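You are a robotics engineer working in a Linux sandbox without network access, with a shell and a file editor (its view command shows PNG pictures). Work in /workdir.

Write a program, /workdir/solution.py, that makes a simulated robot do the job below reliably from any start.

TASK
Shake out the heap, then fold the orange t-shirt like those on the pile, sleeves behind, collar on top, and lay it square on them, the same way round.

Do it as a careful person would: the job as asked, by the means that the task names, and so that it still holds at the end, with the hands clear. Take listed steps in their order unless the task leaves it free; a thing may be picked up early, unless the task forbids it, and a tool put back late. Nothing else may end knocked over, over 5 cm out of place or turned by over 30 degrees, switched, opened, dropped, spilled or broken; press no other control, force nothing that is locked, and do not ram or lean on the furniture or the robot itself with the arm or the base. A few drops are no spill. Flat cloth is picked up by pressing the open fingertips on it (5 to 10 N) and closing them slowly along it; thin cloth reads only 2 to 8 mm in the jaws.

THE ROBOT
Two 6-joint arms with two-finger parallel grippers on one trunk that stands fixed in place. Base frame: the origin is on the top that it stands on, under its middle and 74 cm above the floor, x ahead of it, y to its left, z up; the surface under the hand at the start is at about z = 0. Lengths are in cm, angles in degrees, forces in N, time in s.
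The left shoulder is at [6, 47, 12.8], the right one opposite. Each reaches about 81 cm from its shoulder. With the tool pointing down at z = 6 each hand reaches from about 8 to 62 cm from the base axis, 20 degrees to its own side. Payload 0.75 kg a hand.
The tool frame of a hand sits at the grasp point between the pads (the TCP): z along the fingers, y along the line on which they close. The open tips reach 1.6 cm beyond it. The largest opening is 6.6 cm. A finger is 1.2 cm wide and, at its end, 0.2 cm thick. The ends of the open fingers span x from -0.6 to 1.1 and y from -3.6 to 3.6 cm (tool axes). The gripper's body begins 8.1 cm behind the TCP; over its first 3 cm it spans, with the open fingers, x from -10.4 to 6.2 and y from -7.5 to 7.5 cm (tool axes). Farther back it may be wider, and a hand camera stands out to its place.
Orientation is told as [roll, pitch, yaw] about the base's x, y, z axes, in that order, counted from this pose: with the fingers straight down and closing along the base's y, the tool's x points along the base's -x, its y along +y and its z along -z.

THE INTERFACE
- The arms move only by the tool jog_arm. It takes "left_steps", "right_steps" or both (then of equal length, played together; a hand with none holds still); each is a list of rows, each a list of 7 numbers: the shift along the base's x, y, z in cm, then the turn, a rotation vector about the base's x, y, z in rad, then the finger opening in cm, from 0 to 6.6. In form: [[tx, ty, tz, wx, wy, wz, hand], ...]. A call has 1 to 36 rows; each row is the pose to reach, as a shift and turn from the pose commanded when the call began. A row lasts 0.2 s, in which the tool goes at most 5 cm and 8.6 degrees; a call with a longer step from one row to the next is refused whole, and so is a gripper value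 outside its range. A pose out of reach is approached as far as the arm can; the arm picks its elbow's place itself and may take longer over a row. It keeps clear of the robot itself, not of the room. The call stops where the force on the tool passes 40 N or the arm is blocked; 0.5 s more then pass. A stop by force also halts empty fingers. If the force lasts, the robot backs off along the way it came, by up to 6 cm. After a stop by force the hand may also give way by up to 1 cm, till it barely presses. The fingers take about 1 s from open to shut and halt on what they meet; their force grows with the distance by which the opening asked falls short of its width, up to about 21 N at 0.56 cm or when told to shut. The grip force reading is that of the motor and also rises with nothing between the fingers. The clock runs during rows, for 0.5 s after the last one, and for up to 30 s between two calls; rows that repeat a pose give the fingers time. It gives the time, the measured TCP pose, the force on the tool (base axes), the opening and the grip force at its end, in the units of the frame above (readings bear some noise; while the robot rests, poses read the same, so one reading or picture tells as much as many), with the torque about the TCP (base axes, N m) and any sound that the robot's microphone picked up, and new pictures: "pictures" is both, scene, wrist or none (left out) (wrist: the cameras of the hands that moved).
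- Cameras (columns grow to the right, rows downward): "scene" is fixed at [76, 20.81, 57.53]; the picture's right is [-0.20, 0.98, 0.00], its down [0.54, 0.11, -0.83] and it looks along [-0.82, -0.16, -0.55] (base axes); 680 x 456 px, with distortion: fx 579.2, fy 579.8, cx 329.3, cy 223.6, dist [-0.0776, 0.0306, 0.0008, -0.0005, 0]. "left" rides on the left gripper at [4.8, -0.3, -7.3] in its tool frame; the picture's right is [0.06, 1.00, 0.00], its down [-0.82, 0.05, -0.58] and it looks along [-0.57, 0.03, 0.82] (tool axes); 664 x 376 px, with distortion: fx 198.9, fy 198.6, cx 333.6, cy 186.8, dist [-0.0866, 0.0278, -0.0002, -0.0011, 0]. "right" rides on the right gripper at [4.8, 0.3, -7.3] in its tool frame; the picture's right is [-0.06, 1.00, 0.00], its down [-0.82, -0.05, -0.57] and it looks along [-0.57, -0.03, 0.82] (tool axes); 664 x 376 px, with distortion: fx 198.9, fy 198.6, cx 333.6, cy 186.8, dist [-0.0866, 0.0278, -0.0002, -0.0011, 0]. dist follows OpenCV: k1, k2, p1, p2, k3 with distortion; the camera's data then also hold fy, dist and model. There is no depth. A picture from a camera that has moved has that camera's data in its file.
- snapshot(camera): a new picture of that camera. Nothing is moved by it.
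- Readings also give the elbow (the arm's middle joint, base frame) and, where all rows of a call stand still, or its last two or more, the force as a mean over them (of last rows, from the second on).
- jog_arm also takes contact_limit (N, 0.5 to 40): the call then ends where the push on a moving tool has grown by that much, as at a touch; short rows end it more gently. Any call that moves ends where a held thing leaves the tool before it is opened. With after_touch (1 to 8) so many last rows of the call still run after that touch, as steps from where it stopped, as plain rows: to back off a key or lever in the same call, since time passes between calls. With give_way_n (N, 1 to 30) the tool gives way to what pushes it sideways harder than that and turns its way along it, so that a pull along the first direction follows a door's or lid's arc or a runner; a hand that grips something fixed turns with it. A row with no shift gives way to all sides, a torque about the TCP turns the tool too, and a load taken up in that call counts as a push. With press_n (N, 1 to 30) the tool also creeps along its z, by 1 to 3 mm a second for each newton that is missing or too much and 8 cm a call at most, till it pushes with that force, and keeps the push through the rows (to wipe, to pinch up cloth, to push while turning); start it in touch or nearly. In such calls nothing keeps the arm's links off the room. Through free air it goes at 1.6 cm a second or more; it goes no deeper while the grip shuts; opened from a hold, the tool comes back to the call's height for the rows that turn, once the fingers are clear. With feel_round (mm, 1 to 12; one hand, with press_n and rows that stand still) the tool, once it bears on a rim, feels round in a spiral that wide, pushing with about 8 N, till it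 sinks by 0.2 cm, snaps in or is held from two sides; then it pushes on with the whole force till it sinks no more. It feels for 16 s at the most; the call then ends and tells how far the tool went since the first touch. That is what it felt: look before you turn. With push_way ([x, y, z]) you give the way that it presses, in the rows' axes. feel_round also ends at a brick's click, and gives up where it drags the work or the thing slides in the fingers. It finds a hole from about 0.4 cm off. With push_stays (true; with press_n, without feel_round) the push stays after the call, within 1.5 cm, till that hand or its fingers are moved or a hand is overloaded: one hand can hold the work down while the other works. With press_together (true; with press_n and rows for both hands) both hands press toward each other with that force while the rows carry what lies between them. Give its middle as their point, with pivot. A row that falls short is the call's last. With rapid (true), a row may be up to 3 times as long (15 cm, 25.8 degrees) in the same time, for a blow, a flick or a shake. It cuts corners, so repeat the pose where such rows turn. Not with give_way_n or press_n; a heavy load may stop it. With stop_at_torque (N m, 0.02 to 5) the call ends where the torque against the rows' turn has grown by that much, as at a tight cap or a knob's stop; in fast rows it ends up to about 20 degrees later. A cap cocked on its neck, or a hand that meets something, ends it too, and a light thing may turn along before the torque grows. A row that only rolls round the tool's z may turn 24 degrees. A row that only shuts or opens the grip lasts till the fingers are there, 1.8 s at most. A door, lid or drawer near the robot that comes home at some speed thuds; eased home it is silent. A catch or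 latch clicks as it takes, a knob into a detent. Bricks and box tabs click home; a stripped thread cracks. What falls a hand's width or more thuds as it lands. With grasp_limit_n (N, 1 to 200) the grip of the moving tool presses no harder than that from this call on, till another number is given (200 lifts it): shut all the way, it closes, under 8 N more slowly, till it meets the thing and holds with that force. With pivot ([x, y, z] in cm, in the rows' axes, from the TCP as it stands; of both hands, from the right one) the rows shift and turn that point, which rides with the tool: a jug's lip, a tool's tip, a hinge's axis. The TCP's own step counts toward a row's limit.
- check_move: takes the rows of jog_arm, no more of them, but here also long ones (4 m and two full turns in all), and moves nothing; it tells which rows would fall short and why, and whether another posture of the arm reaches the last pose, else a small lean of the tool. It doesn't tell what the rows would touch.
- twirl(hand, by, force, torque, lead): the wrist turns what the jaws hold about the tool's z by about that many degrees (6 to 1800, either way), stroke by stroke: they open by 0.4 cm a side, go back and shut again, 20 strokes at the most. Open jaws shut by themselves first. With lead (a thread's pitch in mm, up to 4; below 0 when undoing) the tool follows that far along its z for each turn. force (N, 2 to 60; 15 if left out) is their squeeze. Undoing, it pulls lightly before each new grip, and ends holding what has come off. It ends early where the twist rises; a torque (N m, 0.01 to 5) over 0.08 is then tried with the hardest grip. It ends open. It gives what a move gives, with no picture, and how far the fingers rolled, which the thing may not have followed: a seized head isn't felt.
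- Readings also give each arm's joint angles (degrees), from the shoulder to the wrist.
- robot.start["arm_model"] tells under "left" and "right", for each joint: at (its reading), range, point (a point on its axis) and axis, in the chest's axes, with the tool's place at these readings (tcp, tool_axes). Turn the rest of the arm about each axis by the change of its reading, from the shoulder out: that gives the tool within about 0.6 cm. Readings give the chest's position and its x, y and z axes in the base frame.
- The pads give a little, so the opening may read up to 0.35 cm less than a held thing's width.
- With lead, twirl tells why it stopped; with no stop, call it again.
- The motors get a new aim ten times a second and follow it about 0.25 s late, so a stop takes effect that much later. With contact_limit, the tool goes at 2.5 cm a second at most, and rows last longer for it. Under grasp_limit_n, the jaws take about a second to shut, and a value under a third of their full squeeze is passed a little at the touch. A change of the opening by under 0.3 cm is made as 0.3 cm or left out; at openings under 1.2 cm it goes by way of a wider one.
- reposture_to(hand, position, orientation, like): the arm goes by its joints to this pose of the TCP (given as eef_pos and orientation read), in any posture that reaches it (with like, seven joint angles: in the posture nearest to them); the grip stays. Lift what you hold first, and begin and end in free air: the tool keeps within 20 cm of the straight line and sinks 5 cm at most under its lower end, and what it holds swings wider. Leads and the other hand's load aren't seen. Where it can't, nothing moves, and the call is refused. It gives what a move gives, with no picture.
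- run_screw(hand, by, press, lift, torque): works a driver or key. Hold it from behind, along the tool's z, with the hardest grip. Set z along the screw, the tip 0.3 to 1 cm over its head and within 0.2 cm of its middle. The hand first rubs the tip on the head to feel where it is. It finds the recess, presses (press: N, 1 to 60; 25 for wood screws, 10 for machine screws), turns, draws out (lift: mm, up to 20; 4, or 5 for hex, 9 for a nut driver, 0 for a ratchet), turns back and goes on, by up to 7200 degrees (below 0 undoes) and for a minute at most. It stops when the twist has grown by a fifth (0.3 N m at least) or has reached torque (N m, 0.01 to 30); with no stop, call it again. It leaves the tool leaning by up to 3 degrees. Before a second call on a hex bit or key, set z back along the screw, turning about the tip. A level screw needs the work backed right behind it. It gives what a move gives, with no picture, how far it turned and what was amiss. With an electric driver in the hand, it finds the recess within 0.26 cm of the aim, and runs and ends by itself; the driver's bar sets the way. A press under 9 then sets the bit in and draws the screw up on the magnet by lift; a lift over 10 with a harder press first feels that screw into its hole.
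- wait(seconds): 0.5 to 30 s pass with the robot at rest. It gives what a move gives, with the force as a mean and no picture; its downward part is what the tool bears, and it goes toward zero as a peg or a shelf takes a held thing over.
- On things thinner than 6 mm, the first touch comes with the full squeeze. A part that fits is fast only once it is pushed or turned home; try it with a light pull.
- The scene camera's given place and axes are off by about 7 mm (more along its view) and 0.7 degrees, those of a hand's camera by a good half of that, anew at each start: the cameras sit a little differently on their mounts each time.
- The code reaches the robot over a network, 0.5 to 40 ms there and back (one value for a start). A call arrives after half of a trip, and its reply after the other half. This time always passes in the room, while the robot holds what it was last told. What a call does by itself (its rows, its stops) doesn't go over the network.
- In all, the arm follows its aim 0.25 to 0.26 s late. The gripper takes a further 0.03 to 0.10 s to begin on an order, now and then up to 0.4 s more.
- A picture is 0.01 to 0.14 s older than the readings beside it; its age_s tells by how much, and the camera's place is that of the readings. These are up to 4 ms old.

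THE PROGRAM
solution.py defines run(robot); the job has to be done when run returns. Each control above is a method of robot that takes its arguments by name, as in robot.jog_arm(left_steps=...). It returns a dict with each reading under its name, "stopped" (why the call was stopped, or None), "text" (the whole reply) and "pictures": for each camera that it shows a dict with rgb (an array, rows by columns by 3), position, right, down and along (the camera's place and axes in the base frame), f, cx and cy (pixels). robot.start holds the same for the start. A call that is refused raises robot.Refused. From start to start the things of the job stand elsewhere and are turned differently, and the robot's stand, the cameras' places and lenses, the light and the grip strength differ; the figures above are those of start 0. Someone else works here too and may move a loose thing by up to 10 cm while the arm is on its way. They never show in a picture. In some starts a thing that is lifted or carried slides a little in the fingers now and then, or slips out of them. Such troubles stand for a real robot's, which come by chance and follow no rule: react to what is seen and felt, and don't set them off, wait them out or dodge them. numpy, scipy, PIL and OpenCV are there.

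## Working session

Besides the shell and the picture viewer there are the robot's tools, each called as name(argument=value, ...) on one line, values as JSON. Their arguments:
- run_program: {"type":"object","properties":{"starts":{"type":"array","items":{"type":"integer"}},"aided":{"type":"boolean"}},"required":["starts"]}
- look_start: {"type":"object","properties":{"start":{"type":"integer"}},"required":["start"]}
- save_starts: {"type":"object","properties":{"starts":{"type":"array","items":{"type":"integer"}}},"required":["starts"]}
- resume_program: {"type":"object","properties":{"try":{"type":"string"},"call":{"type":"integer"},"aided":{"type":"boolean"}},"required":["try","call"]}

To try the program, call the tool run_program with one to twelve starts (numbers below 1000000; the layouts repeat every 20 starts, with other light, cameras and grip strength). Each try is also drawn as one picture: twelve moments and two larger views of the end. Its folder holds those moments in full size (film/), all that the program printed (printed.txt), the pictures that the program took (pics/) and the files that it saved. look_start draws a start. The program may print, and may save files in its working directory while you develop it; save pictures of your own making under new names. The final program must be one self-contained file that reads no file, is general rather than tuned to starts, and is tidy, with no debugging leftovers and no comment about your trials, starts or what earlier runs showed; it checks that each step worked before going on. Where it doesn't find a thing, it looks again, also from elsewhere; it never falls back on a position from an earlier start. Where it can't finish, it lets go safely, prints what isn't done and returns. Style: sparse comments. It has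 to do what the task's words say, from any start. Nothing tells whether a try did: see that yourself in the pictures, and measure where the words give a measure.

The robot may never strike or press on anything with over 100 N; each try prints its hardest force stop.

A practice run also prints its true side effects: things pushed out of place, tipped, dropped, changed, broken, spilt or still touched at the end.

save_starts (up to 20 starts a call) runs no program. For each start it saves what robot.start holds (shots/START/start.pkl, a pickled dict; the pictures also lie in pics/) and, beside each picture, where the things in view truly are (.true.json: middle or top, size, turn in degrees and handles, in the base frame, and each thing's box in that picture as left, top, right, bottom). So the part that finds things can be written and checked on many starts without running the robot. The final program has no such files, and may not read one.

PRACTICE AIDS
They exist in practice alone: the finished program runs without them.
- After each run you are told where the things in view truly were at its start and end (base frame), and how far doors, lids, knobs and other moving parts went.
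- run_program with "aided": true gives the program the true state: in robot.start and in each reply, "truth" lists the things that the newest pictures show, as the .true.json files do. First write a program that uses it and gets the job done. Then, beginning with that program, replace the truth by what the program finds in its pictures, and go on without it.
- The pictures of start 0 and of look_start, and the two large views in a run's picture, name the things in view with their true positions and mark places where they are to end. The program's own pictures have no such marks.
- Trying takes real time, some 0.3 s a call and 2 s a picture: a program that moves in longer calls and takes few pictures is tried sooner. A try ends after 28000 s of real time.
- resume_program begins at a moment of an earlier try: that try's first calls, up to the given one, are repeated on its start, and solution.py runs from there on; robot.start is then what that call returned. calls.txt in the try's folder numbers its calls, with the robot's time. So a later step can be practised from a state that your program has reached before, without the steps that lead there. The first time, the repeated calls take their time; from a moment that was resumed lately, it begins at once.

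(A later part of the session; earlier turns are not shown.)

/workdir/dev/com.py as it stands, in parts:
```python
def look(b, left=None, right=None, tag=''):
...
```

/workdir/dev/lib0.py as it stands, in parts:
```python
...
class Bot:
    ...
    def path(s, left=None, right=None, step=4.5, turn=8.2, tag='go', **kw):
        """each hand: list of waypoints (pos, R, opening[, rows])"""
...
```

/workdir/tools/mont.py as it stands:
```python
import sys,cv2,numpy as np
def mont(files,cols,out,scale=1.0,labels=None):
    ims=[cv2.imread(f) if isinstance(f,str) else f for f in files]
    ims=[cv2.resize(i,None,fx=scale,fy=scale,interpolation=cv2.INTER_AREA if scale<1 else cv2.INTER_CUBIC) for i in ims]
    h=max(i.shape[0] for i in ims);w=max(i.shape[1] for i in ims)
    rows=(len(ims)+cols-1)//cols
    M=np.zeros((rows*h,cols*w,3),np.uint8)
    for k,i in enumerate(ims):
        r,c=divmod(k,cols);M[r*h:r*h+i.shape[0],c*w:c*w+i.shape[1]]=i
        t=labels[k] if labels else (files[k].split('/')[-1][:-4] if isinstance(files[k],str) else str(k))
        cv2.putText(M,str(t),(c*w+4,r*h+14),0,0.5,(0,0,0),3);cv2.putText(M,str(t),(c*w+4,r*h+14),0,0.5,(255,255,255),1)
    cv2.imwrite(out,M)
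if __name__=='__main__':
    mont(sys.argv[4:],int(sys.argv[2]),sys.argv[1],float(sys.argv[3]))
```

View /workdir/v/a.png

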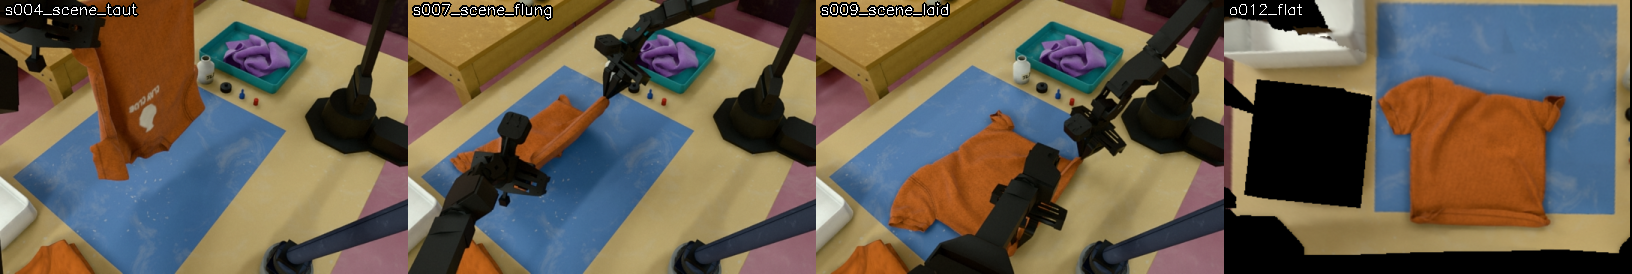

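```bash
cd /workdir
cat runs/*/log.txt | grep -h '^#' | grep -v snap | sed -E 's/^#[0-9]+ \[([a-z]*)\] t=[0-9.]+ real=[0-9]+ //; s/ ?[lr] \[.*//' | sed -E 's/[0-9.]+/N/g' | sort | uniq -c | sort -rn | head; cat runs/*/log.txt | grep -h '^      >' | sed -E 's/[0-9.]+/N/g' | cut -c1-220 | sort | uniq -c | sort -rn | head -20; python3 - <<'P'
import pickle
s=pickle.load(open('/workdir/shots/3/start.pkl','rb'))
print(s.keys()); print(s['arm_model']['left'])
P
grep -v 'snap\|look\]' runs/008_start9/log.txt | cut -c1-210 | sed -n '14,40p'
```

```text
    560 
      1 stopped in row N (left hand): the held thing left the tool; the commanded pose is now the measured one
      1 stopped in row N (left hand): the force on the tool passed its limit at N N (the readings are from after the stop); the commanded pose is now the measured one
     30       > left hand out of reach, approached as far as the arm can: row N (row N: the arm would meet the robot's body; short by N cm and N degrees)
     21       > left hand out of reach, approached as far as the arm can: row N (row N: joint N at its end (N is at the shoulder); short by N cm and N degrees)
     16       > left hand out of reach, approached as far as the arm can: row N (row N: the arm is stretched; short by N cm and N degrees)
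     10       > right hand out of reach, approached as far as the arm can: row N (row N: the arm is stretched; short by N cm and N degrees)
      9       > stops so far: N, the hardest at N N
      4       > right hand out of reach, approached as far as the arm can: row N (row N: the arm would meet the robot's body; short by N cm and N degrees)
      4       > right hand out of reach, approached as far as the arm can: row N (row N: joint N at its end (N is at the shoulder); short by N cm and N degrees)
      3       > right hand out of reach, approached as far as the arm can: row N (row N: the arm would meet the other arm; short by N cm and N degrees)
      1       > stopped in row N (left hand): the held thing left the tool; the commanded pose is now the measured one
      1       > stopped in row N (left hand): the force on the tool passed its limit at N N (the readings are from after the stop); the commanded pose is now the measured one
      1       > right hand out of reach, approached as far as the arm can: row N (row N: the arm can't take that pose from this posture; short by N cm and N degrees)
      1       > left hand out of reach, approached as far as the arm can: row N (row N: the arm would meet the other arm; short by N cm and N degrees)
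      1       > left hand out of reach, approached as far as the arm can: row N (row N: the arm can't take that pose from this posture; short by N cm and N degrees)
dict_keys(['stopped', 'text', 't', 'left_eef_pos', 'left_orientation', 'left_ft_force', 'left_torque', 'left_gripper_width', 'left_finger_force', 'left_joint angles', 'left_elbow', 'right_eef_pos', 'right_orientation', 'right_ft_force', 'right_torque', 'right_gripper_width', 'right_finger_force', 'right_joint angles', 'right_elbow', 'chest position', 'chest axes', 'pictures', 'arm_model'])
{'at': [52.11, 17.45, 0.0, 65.13, 0.03, 98.4, 51.75], 'range': [[-175.0, 175.0], [-104.0, 70.0], [0.0, 0.0], [2.0, 178.0], [-175.0, 175.0], [-105.0, 126.0], [-175.0, 175.0]], 'point': [[6.0, 47.0, -4.8], [6.0, 47.0, 0.0], [6.0, 47.0, 0.0], [15.01, 35.42, 26.84], [27.19, 19.77, 29.42], [33.29, 11.94, 30.71], [33.17, 12.08, 20.24]], 'axis': [[0.0, 0.0, -1.0], [0.7892, 0.6142, 0.0], [0.0, 0.0, 0.0], [0.7892, 0.6142, 0.0], [-0.609, 0.7825, -0.1292], [0.7892, 0.6141, -0.0005], [0.0109, -0.0132, 0.9999]], 'slides': [False, False, False, False, False, False, False], 'tcp': [33.07, 12.21, 10.74], 'tool_axes': [[-0.9999, 0.0054, 0.0102], [0.0055, 0.9999, 0.0131], [-0.0101, 0.0132, -0.9999]]}
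#13 [pinch] t=34.5 real=217  l [37.57, -2.65, 1.84] [-1.7, -11.3, -29.6] F[-6.0, 9.2, 9.5] w 0.18/32.0
#14 [lift] t=37.8 real=254  l [34.75, 6.75, 50.84] [-0.1, -58.4, -54.9] F[-0.3, 0.5, -1.2] w 0.18/31.6
#15 [shake] t=40.8 real=276  l [33.51, 7.16, 52.12] [0.3, -59.0, -55.3] F[-4.3, 6.0, -10.7] w 0.18/32.1
#16 [lay] t=45.5 real=311  l [21.82, -18.71, 6.31] [0.8, -27.9, -76.1] F[-3.9, 13.8, -0.7] w 0.18/31.1
      > left hand out of reach, approached as far as the arm can: row 21 (row 21: the arm would meet the robot's body; short by 3.7 cm and 3.0 degrees)
      > left hand out of reach, approached as far as the arm can: row 1 (row 1: the arm would meet the robot's body; short by 2.8 cm and 6.0 degrees)
      > left hand out of reach, approached as far as the arm can: row 7 (row 7: the arm is stretched; short by 3.7 cm and 7.0 degrees)
SURVEY band1 area 420.2800000000001 {'top_z': 6.3, 'own_corners': [[57.0, 8.9, 0.2], [45.9, 1.8, 0.2], [23.1, -20.7, 2.9], [50.5, -4.8, 0.8]], 'lies_open': 0.34, 'neck': [44.1, -13.2, 0.2]}
#19 [down] t=52.9 real=339  l [51.97, -4.9, 3.51] [-1.3, -42.1, -47.5] F[-5.8, 7.8, 10.9] w 4.88/0.0 | r [24.45, -19.16, 2.89] [0.7, -0.6, 123.7] F[0.5, 1.3, 1.8] w 5.0/0.0
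#20 [pinch] t=60.7 real=440  l [50.58, -5.92, 3.29] [-1.3, -42.1, -49.1] F[-2.4, 0.4, 8.9] w 0.0/1.2 | r [24.55, -18.98, 1.66] [0.1, -0.7, 123.6] F[-0.2, -2.0, 6.8] w 0.32/32.6
#21 [go] t=61.8 real=455  l [51.33, -4.36, 9.0] [-0.9, -37.9, -48.4] F[0.6, -0.7, -3.2] w 0.0/0.0 | r [24.03, -19.42, 10.38] [2.2, 0.0, 124.0] F[0.1, 1.4, -3.8] w 0.32/33.6
#22 [go] t=63.9 real=483  l [43.18, 8.04, 34.6] [0.0, -25.8, -64.5] F[-3.3, 2.5, -0.8] w 0.0/0.0 | r [36.78, -24.38, 34.02] [-2.8, -15.3, 82.7] F[-5.0, -3.0, -5.4] w 0.3/33.5
      > left hand out of reach, approached as far as the arm can: row 7 (row 7: the arm is stretched; short by 1.1 cm and 1.0 degrees)
#23 [go] t=67.2 real=518  l [40.06, 12.47, 40.47] [4.2, -28.4, -71.9] F[-7.7, 5.2, -7.8] w 0.0/0.0 | r [39.96, -26.56, 40.09] [0.3, -20.1, 69.6] F[-5.6, -2.2, -8.3] w 0.3/33.0
#24 [go] t=70.5 real=556  l [20.07, 13.01, 4.21] [0.5, -20.3, -70.2] F[1.7, -4.7, -0.7] w 0.0/0.0 | r [19.8, -26.52, 4.23] [-0.2, -19.6, 70.2] F[3.7, 2.4, -1.3] w 0.3/33.3
#25 [release] t=72.7 real=570  l [19.79, 15.88, 17.39] [0.1, -19.5, -70.0] F[-0.6, -0.7, -2.6] w 3.48/0.2 | r [19.74, -29.56, 17.66] [0.2, -19.5, 69.7] F[0.5, 0.7, -2.8] w 3.5/0.0
SURVEY sleeves area 379.36000000000007 {'top_z': 6.8, 'own_corners': [[49.4, -9.5, 1.0], [35.1, -21.4, 3.1], [18.6, -26.6, 0.1], [41.5, -21.5, 0.6]], 'lies_open': 0.28, 'neck': [38.2, -34.9, 0.7]}
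#28 [down] t=79.8 real=590 stopped in row 10 (left hand): the force on the tool passed its limit at 40 N (the readings are from after the stop); the commanded pose is now the measured one l [47.36, -7.87, 2.36]
      > stops so far: 1, the hardest at 40 N
      > stopped in row 10 (left hand): the force on the tool passed its limit at 40 N (the readings are from after the stop); the commanded pose is now the measured one
#29 [pinch] t=87.4 real=665  l [48.12, -9.22, 2.13] [-0.8, -50.3, -53.3] F[-8.4, 11.2, 6.8] w 0.0/25.5 | r [35.99, -22.1, 2.08] [0.3, -0.7, 38.4] F[-0.2, -0.1, 8.5] w 0.24/12.8
      > stops so far: 1, the hardest at 40 N
#30 [go] t=88.3 real=674  l [47.94, -9.07, 6.93] [-0.8, -47.8, -53.3] F[0.5, 0.3, -4.1] w 0.0/25.0 | r [35.66, -22.41, 8.53] [0.4, 1.3, 38.4] F[-0.4, 1.1, -2.8] w 0.24/12.8
      > stops so far: 1, the hardest at 40 N
#31 [go] t=90.9 real=696  l [40.75, 1.88, 39.71] [-0.8, -42.6, -66.1] F[-1.2, 2.3, -0.5] w 0.0/25.7 | r [37.96, -19.78, 39.22] [2.7, -32.7, 62.0] F[-4.9, -2.9, -7.0] w 0.24/13.2
      > left hand out of reach, approached as far as the arm can: row 8 (row 8: the arm is stretched; short by 0.4 cm and 0.0 degrees)
      > stops so far: 1, the hardest at 40 N
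```

```bash
mkdir -p /workdir/src && cd /workdir && cat > src/a_head.py <<'P'
"""Shakes out the orange t-shirt, folds it and lays it on the pile of folded ones."""
import re
from collections import namedtuple

import cv2
import numpy as np
from scipy.spatial import cKDTree
from scipy.spatial.transform import Rotation

HANDS = ('left', 'right')
SIDE = {'left': 1, 'right': -1}
OTHER = {'left': 'right', 'right': 'left'}
UP = np.array([0.0, 0.0, 1.0])


class Trouble(Exception):
    """A step did not work; the job goes on from a new look."""


# ---------------------------------------------------------------- geometry

def unit(degrees):
    return np.array([np.cos(np.radians(degrees)), np.sin(np.radians(degrees))])


def heading(d):
    return np.degrees(np.arctan2(d[1], d[0]))


def wrap(degrees, period=360):
    return (degrees + period / 2) % period - period / 2


def norm(v):
    return np.linalg.norm(v, axis=-1)


def at(xy, z):
    return np.array([xy[0], xy[1], z], float)


def place(pose, points):
    """From (along, across) of a pose (x, y, heading) to the base frame."""
    points = np.asarray(points, float)
    return pose[:2] + points[..., :1] * unit(pose[2]) + points[..., 1:] * unit(pose[2] + 90)


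def within(pose, xy):
    d = np.asarray(xy, float) - pose[:2]
    return np.stack([d @ unit(pose[2]), d @ unit(pose[2] + 90)], -1)


def rectangle(pose, length, width):
    return place(pose, np.array([[-1, -1], [1, -1], [1, 1], [-1, 1]]) * [length / 2, width / 2])


def resample(polygon, gap):
    p = np.r_[polygon, polygon[:1]]
    s = np.r_[0, np.cumsum(norm(np.diff(p, axis=0)))]
    t = np.arange(0, s[-1], gap)
    return np.c_[np.interp(t, s, p[:, 0]), np.interp(t, s, p[:, 1])]


P
cat > src/b_arms.py <<'P'
# ---------------------------------------------------------------- arms

SHOULDER = {h: np.array([6, 47 * SIDE[h], 12.8]) for h in HANDS}
UPPER_ARM, FOREARM, WRIST = 30.59, 30.0, 19.97
FINGERS_DOWN = np.diag([-1.0, 1.0, -1.0])
GRIPPER_BODY = np.array([[x, y, z] for x, y in ((-10.4, -3.5), (-10.4, 3.5), (6.2, -3.5), (6.2, 3.5),
                                                (-3, -7.5), (-3, 7.5), (3, -7.5), (3, 7.5)) for z in (-8.1, -12)])
TILTS = Rotation.from_rotvec([[0, 0, 0]] + [[*(np.radians(m) * unit(a)), 0] for m in range(2, 102, 2)
                                            for a in range(0, 360, 15)]).as_matrix()
Way = namedtuple('Way', 'position rotation opening rows', defaults=(None, None, None, 1))


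def tool(yaw, lean=0):
    """Jaws level and across the direction yaw, the fingers leaning forward along it."""
    return Rotation.from_euler('ZY', [yaw, -lean], degrees=True).as_matrix() @ FINGERS_DOWN


def azimuth(hand, p):
    return heading(np.asarray(p)[:2] - SHOULDER[hand][:2])


def can_take(hand, p, R, margin=0.0, partner=None):
    """Which of the rotations R the arm can take at p, keeping to its side of a partner hand."""
    w = p - WRIST * R[:, :, 2] - SHOULDER[hand]
    reach, swing = norm(w), np.arctan2(w[:, 1], w[:, 0])
    bend = np.arccos(np.clip((reach ** 2 - UPPER_ARM ** 2 - FOREARM ** 2) / (2 * UPPER_ARM * FOREARM), -1, 1))
    rise = np.arctan2(norm(w[:, :2]), w[:, 2]) - np.arctan2(FOREARM * np.sin(bend), UPPER_ARM + FOREARM * np.cos(bend))
    along = np.c_[np.sin(rise + bend) * np.cos(swing), np.sin(rise + bend) * np.sin(swing), np.cos(rise + bend)]
    across = np.c_[-np.sin(swing), np.cos(swing), 0 * swing]
    M = np.stack([np.cross(across, along), across, along], 1) @ R
    twist, pitch, roll = np.degrees([np.arctan2(M[:, 1, 2], M[:, 0, 2]), np.arccos(np.clip(M[:, 2, 2], -1, 1)),
                                     np.arctan2(M[:, 2, 1], -M[:, 2, 0])])
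    good = (reach < 59.5 - 0.8 * margin) & (np.degrees(swing) * SIDE[hand] > margin - 75)
    good &= (np.degrees(rise) < 77) & (np.degrees(bend) < 158) & (np.abs(twist) < 100)
    good &= (pitch > 13) & (pitch < 120 - 2 * margin) & (np.abs(roll) < 165 - 10 * margin)
    if partner is not None:
        gap = (partner - p) * [1, 1, 0]
        good &= (gap @ R @ GRIPPER_BODY.T).max(1) < norm(gap) * (norm(gap) / 2 - 0.5 - 0.5 * margin)
    return good


def nearest_rotation(hand, p, R, partner=None):
    if can_take(hand, p, R[None], partner=partner)[0]:
        return R
    tilted = R @ TILTS
    good = can_take(hand, p, tilted, partner=partner)
    return tilted[good.argmax()]


def turn_between(A, B):
    return Rotation.from_matrix(B @ A.T).as_rotvec()


def blend(a, b, share):
    turn = Rotation.from_rotvec(turn_between(a.rotation, b.rotation) * share).as_matrix()
    return Way(a.position + (b.position - a.position) * share, turn @ a.rotation,
               a.opening + (b.opening - a.opening) * share)


def subdivide(stages, step, turn):
    """Rows of at most this step and turn through stages that each hold a Way for every moving hand."""
    rows = stages[:1]
    for a, b in zip(stages, stages[1:]):
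        n = max(max(norm(b[h].position - a[h].position) / step, b[h].rows,
                    np.degrees(norm(turn_between(a[h].rotation, b[h].rotation))) / turn) for h in b)
        n = int(np.ceil(n - 1e-6))
        rows += [{h: blend(a[h], b[h], i / n) for h in b} for i in range(1, n + 1)]
    return rows


class Arms:
    def __init__(self, robot):
        self.robot, self.reading = robot, robot.start
        self.opening = {h: min(6.6, self.width(h)) if self.width(h) > 2.4 else 0.0 for h in HANDS}

    def position(self, hand):
        return np.array(self.reading[hand + '_eef_pos'], float)

    def rotation(self, hand):
        return Rotation.from_euler('xyz', self.reading[hand + '_orientation'], degrees=True).as_matrix() @ FINGERS_DOWN

    def width(self, hand):
        return self.reading[hand + '_gripper_width']

    def now(self, hands):
        return {h: Way(self.position(h), self.rotation(h), self.opening[h]) for h in hands}

    def plan(self, ways, step, turn):
        stages = [self.now(ways)]
        for k in range(max(map(len, ways.values()))):
            stage = {}
            for h, way in ways.items():
                goal = way[k] if k < len(way) else Way()
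                stage[h] = Way(*(old if new is None else new for old, new in zip(stages[-1][h], goal)))
                stage[h] = stage[h]._replace(position=np.array(stage[h].position, float))
            stages.append(stage)
        rows = subdivide(stages, step, turn - 0.4)
        for row in rows[1:]:
            for h, w in row.items():
                partner = row[OTHER[h]].position if len(row) == 2 else None
                if norm(w.position - stages[0][h].position) > 0.01:
                    row[h] = w._replace(rotation=nearest_rotation(h, w.position, w.rotation, partner))
        return subdivide(rows, step, turn)[1:]

    def move(self, ways, step=4.5, retries=2, **options):
        """Takes each hand through its list of Ways, leaning the tools where the reach asks for it."""
        rows = self.plan(ways, step, 25 if options.get('rapid') else 8.4)
        start = self.now(ways)
        while rows:
            part, rows = rows[:36], rows[36:]
            steps = {h + '_steps': [[*map(float, r[h].position - start[h].position),
                                     *map(float, turn_between(start[h].rotation, r[h].rotation)),
                                     float(np.clip(r[h].opening, 0, 6.6))] for r in part] for h in ways}
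            self.reading = self.robot.jog_arm(**steps, **options)
            start = part[-1]
            self.opening.update({h: start[h].opening for h in ways})
            if self.reading['stopped']:
                raise Trouble(self.reading['stopped'])
            short = re.search(r'out of reach.*?row (\d+)', self.reading['text'])
            if short:
                rest = part[int(short.group(1)):] + rows
                if rest and retries:
                    return self.move({h: [r[h] for r in rest[len(rest) > 1:]] for h in ways}, step, retries - 1, **options)
                if rest:
                    raise Trouble('a pose is out of reach')
        return self.reading

    def shift(self, shifts, **options):
        return self.move({h: [Way(self.position(h) + d)] for h, d in shifts.items()}, **options)


P
cat > src/c_eyes.py <<'P'
# ---------------------------------------------------------------- cameras

def square(n):
    return np.ones((n, n), np.uint8)


def grow(mask, kernel):
    return cv2.dilate(mask.astype(np.uint8), kernel) > 0


def shrink(mask, kernel):
    return cv2.erode(mask.astype(np.uint8), kernel) > 0


def large_parts(mask, least):
    _, labels, stats, _ = cv2.connectedComponentsWithStats(mask.astype(np.uint8))
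    return (stats[:, cv2.CC_STAT_AREA] > least)[labels] & mask


class View:
    """A picture with its colour classes and a camera pose that can be corrected."""

    def __init__(self, picture):
        self.rgb = np.ascontiguousarray(picture['rgb'])
        axes = np.array([picture['right'], picture['down'], picture['along']], float).T
        self.told = np.array(picture['position'], float), Rotation.from_matrix(axes).as_matrix()
        self.correct(np.zeros(6))
        self.K = np.array([[picture['f'], 0, picture['cx']], [0, picture.get('fy', picture['f']), picture['cy']], [0, 0, 1.0]])
        self.dist = np.array(picture.get('dist', [0] * 5), float)
        colour = cv2.GaussianBlur(self.rgb.astype(np.float32), (0, 0), 0.7)
        hue, sat, val = cv2.split(cv2.cvtColor(colour, cv2.COLOR_RGB2HSV))
        dark = (val < 40) | ((val < 75) & (sat < 0.35))
        blue = (hue > 198) & (hue < 232) & (sat > 0.22) & ~dark
        table = (hue > 33) & (hue < 62) & (sat > 0.2) & (sat < 0.62) & (val > 70)
        self.orange = (hue > 10) & (hue < 31.5) & (sat > 0.52) & ~dark
        self.white = (sat < 0.3) & (val > 130) & ((hue < 100) | (sat < 0.12))
        grey = dark | ((sat < 0.4) & (val < 125) & ~blue & ~table)
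        self.clear = ~grow(large_parts(grow(shrink(grey, square(3)), square(3)), 1500), square(9))
        blueness = (colour[..., 2] + 2) / (colour[..., 0] + colour[..., 2] + 4)
        self.rim = self.mat_rim(large_parts(blue, 400), table, self.orange | dark, blueness)

    def correct(self, error):
        self.p = self.told[0] + error[3:]
        self.R = Rotation.from_rotvec(error[:3]).as_matrix() @ self.told[1]

    def mat_rim(self, mat, table, other, tone):
        """Rays, in the camera's axes, to the border between the mat and the table."""
        near = grow(mat, square(11))
        if (near & table).sum() < 50:
            return np.zeros((0, 3))
        level = (np.median(tone[mat]) + np.median(tone[near & table])) / 2
        inner = (tone > level) & near
        edge = inner & ~shrink(inner, square(3)) & ~grow(other, square(7))
        edge &= grow(shrink(mat, square(3)), square(7)) & grow(shrink(table, square(3)), square(7))
        v, u = np.nonzero(edge)
        if len(u) < 20:
            return np.zeros((0, 3))
        pick = np.linspace(0, len(u) - 1, min(len(u), 300)).astype(int)
        u, v = u[pick], v[pick]
        slope = np.stack([g[v, u] for g in np.gradient(tone)[::-1]], 1)
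        offset = slope * ((level - tone[v, u]) / (norm(slope) ** 2 + 1e-6))[:, None]
        pixels = np.c_[u, v] + np.clip(offset, -1.5, 1.5)
        xy = cv2.undistortPointsIter(pixels.reshape(-1, 1, 2), self.K, self.dist, None, None, (3, 30, 1e-6))
        rays = np.c_[xy.reshape(-1, 2), np.ones(len(u))]
        return rays / norm(rays)[:, None]

    def project(self, points):
        q = (points - self.p) @ self.R
        depth = np.maximum(q[..., 2], 1e-3)
        x, y = q[..., 0] / depth, q[..., 1] / depth
        r2 = np.minimum(x * x + y * y, 25)
        k1, k2, p1, p2, k3 = self.dist
        radial = 1 + r2 * (k1 + r2 * (k2 + r2 * k3))
        u = self.K[0, 0] * (x * radial + 2 * p1 * x * y + p2 * (r2 + 2 * x * x)) + self.K[0, 2]
        v = self.K[1, 1] * (y * radial + p1 * (r2 + 2 * y * y) + 2 * p2 * x * y) + self.K[1, 2]
        return np.clip(u, -1e4, 1e4).astype(np.float32), np.clip(v, -1e4, 1e4).astype(np.float32)


def rim_error(view, mat):
    """Angle from each rim ray to the nearest side of the mat (x, y, heading, length, width)."""
    corners = np.c_[rectangle(mat, *mat[3:]), np.zeros(4)] - view.p
    normals = np.cross(np.roll(corners, -1, 0), corners)
    return (view.rim @ view.R.T @ (normals / norm(normals)[:, None]).T).min(1)


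def calibrate(views, mat=None):
    """Corrects the cameras' poses by the mat's rim; a mat that isn't given is found as well."""
    known = mat is not None
    if not known:
        rim = []
        for view in views:
            rays = view.rim @ view.R.T
            rays = rays[rays[:, 2] < -0.4]
            rim.append((view.p - rays * (view.p[2] / rays[:, 2:]))[:, :2])
        rim = np.concatenate(rim)
        if len(rim) < 200:
            raise Trouble('the mat is not in view')
        low, high = np.percentile(rim, [4, 96], 0)
        mat = np.r_[(low + high) / 2, 0, high - low]
    prior = np.r_[np.full(5, 1e10 if known else 1e-2), np.tile(np.repeat([np.radians(2.5), 0.5], 3), len(views)) ** -2.0]
    first = np.r_[mat, np.zeros(6 * len(views))]
    x = first.copy()

    def error(view, y):
        view.correct(y[5:])
        return rim_error(view, y[:5])

    for scale in [0.06] * 4 + [0.02] * 4 + [0.006] * 3 + [0.002] * 3:
        H, g = np.diag(prior), prior * (x - first)
        for i, view in enumerate(views):
            k = np.r_[0:5, 5 + 6 * i:11 + 6 * i]
            r = error(view, x[k])
            J = np.array([error(view, x[k] + d) - r for d in np.eye(11) * 1e-5]).T * 1e5
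            weight = 0.2 / min(scale, 0.006) ** 2 / (1 + (r / scale) ** 2) ** 2
            H[np.ix_(k, k)] += J.T @ (J * weight[:, None])
            g[k] += J.T @ (weight * r)
        x -= np.linalg.solve(H, g)
    for view, found in zip(views, x[5:].reshape(-1, 6)):
        view.correct(found)
    return x[:5]


# ---------------------------------------------------------------- the table from above

CELL = 0.2
GX, GY = np.meshgrid(np.arange(72, -2, -CELL), np.arange(62, -44, -CELL), indexing='ij')
Pile = namedtuple('Pile', 'pose length width height')


def to_xy(cells):
    return np.array([GX[0, 0], GY[0, 0]]) - np.asarray(cells, float)[..., ::-1] * CELL


def to_cells(xy):
    return ((np.array([GX[0, 0], GY[0, 0]]) - xy) / CELL)[..., ::-1]


def disc(radius):
    n = 2 * round(radius / CELL) + 1
    return cv2.getStructuringElement(cv2.MORPH_ELLIPSE, (n, n))


def filled(polygon):
    mask = np.zeros(GX.shape, np.uint8)
    cv2.fillPoly(mask, [np.round(to_cells(polygon) * 8).astype(np.int32)], 1, shift=3)
    return mask > 0


def area(mask):
    return mask.sum() * CELL ** 2


def points(mask):
    return np.c_[GX[mask], GY[mask]]


def outline(mask, gap=0.5):
    """Counter-clockwise points round the largest part of a mask."""
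    contour = max(cv2.findContours(mask.astype(np.uint8), cv2.RETR_EXTERNAL, cv2.CHAIN_APPROX_NONE)[0], key=len)
    xy = to_xy(contour[:, 0])
    return resample(np.mean([np.roll(xy, k, 0) for k in range(-2, 3)], 0), gap)


def warp(view, z):
    layers = np.dstack([view.orange, view.white, view.clear]).astype(np.float32)
    return cv2.remap(layers, *view.project(np.dstack([GX, GY, np.full_like(GX, z)])), cv2.INTER_LINEAR)


def hidden_by(view, pile, z):
    foot = rectangle(pile.pose, pile.length + 2.5, pile.width + 3)
    top = view.p[:2] + (foot - view.p[:2]) * (view.p[2] - z) / (view.p[2] - pile.height)
    return filled(cv2.convexHull(np.r_[foot, top].astype(np.float32))[:, 0])


def from_above(views, z, pile=None):
    """The orange things on the plane z, largest first, and the white print, from the steepest views."""
    total, shares = np.zeros(GX.shape), np.zeros(GX.shape + (2,))
    for view in views:
        layers = warp(view, z)
        seen = layers[..., 2] > 0.99
        if pile:
            seen &= ~hidden_by(view, pile, z)
        height = view.p[2] - z
        steep = height ** 2 / (height ** 2 + (GX - view.p[0]) ** 2 + (GY - view.p[1]) ** 2)
        inside = cv2.distanceTransform(seen.astype(np.uint8), cv2.DIST_L2, 3)
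        weight = np.minimum(inside / 10, 1) * steep ** 6 / height ** 2
        total += weight
        shares += layers[..., :2] * weight[..., None]
    orange, white = np.moveaxis(shares, 2, 0) / np.maximum(total, 1e-15)
    cloth = grow(shrink(orange > 0.5, disc(0.3)), disc(0.3))
    cloth |= (orange + white > 0.5) & shrink(grow(cloth, disc(4)), disc(4))
    cloth = shrink(grow(cloth, disc(0.3)), disc(0.3))
    contours = cv2.findContours(cloth.astype(np.uint8), cv2.RETR_EXTERNAL, cv2.CHAIN_APPROX_NONE)[0]
    things = [filled(to_xy(c[:, 0])) for c in contours if cv2.contourArea(c) * CELL ** 2 > 60]
    return sorted(things, key=area, reverse=True), white > 0.4


P
cat > src/d_shape.py <<'P'
# ---------------------------------------------------------------- the shirt's shape

# Neck, collar, shoulder, cuff (two corners), armpit and hem, as (toward the collar, across).
HALF_PATTERN = np.array([[21, 0], [21.8, 4.7], [16.3, 12.5], [10.5, 23], [3.8, 18.3], [4.8, 14.8], [-21.8, 14.8]])
PATTERN = np.r_[HALF_PATTERN, HALF_PATTERN[:0:-1] * [1, -1]]


def match_pattern(mask):
    """The pose in which the flat shirt's outline best fits round the mask, and how well (1: wholly)."""
    coarse = cv2.resize(mask.astype(np.float32), None, fx=0.25, fy=0.25, interpolation=cv2.INTER_AREA)
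    cell, r = 4 * CELL, 40
    best = (-np.inf, None)
    for angle in range(0, 360, 4):
        shape = np.zeros((2 * r + 1, 2 * r + 1), np.uint8)
        corners = r - place(np.array([0, 0, angle]), PATTERN)[:, ::-1] / cell
        cv2.fillPoly(shape, [np.round(corners * 8).astype(np.int32)], 255, cv2.LINE_AA, 3)
        shape = shape.astype(np.float32) / 255
        soft = cv2.GaussianBlur(shape, (0, 0), 1.5)
        edges = -cv2.Laplacian(soft, cv2.CV_32F)
        kernel = edges / (edges * shape).sum() + np.minimum(2 * soft, 1) * cell ** 2 / 500
        scores = cv2.filter2D(coarse, -1, kernel, borderType=cv2.BORDER_CONSTANT) - area(mask) / 500
        _, score, _, where = cv2.minMaxLoc(scores)
        if score > best[0]:
            best = score, np.r_[to_xy(np.array(where) * 4 + 1.5), angle]
    score, pose = best
    model = resample(PATTERN, 0.25)
    normals = (np.roll(model, -1, 0) - np.roll(model, 1, 0))[:, ::-1] * [1, -1]
    normals /= norm(normals)[:, None]
    tree, seen = cKDTree(model), outline(mask, 1.0)
    for _ in range(6):
        q = within(pose, seen)
        distance, i = tree.query(q)
        n, weight = normals[i], 1 / (1 + (distance / 1.5) ** 2) ** 2
        J = np.c_[n, q[:, 0] * n[:, 1] - q[:, 1] * n[:, 0]]
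        e = np.linalg.solve(J.T @ (J * weight[:, None]) + np.diag([0.5, 0.5, 50]), J.T @ (weight * ((q - model[i]) * n).sum(1)))
        pose = np.r_[place(pose, e[:2]), wrap(pose[2] + np.degrees(e[2]))]
    return pose, score


Tip = namedtuple('Tip', 'point inward angle')


def tips(mask):
    """The corners of a mask's outline, and plain points of its edges between them."""
    o = outline(mask)
    before, after = np.roll(o, 8, 0) - o, np.roll(o, -8, 0) - o
    angle = (heading(before.T) - heading(after.T)) % 360
    found, free = [], angle < 200
    for i in np.argsort(angle):
        if free[i]:
            found.append(Tip(o[i], unit(heading(after[i]) + angle[i] / 2), angle[i]))
            free[(i + np.arange(-9, 10)) % len(o)] = False
    return found


P
cat > tools/fit1.py <<'P'
import sys,glob,pickle,os,time
sys.path[:0]=['tools']
from mont import mont
for f in 'a_head b_arms c_eyes d_shape'.split(): exec(open(f'src/{f}.py').read())
ims=[];names=[]
for pat in sys.argv[1:]:
  for f in sorted(glob.glob('runs/'+pat+'.pkl')):
    d=pickle.load(open(f,'rb')); im=cv2.imread(f[:-3]+'png'); t0=time.time()
    pose,s=match_pattern(d['mask']); dt=time.time()-t0
    cv2.polylines(im,[np.round(to_cells(place(pose,PATTERN))).astype(np.int32)],True,(0,255,0))
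    for t in tips(d['mask']):
        if t.angle<140:
            u=to_cells(t.point).astype(int); v=to_cells(t.point+2*t.inward).astype(int); cv2.line(im,tuple(u),tuple(v),(255,255,255),2)
    if d.get('truth'):
        for i,p in enumerate(d['truth']['own_corners']+[d['truth']['neck']]):
            u=to_cells(np.array(p[:2])).astype(int); cv2.putText(im,'HHSSN'[i],tuple(u+[-4,4]),0,.45,(0,0,0),2)
    ims.append(im[20:340,160:500]); names.append(f'{f[5:8]}_{f.split("start")[1].split("/")[0]} {os.path.basename(f)[1:4]} {s:.2f} {area(d["mask"]):.0f}')
print(dt)
mont(ims,int(os.environ.get('C',7)),'v/a.png',float(os.environ.get('S',.7)),names)
P
python3 tools/fit1.py '008*/o*sleeves' '008*/o*flat' '015*/o007*' '016*/o*' '017*/o009*' '028*/o*' '008_start3/o*band1'
```

```text
0.12357354164123535
```

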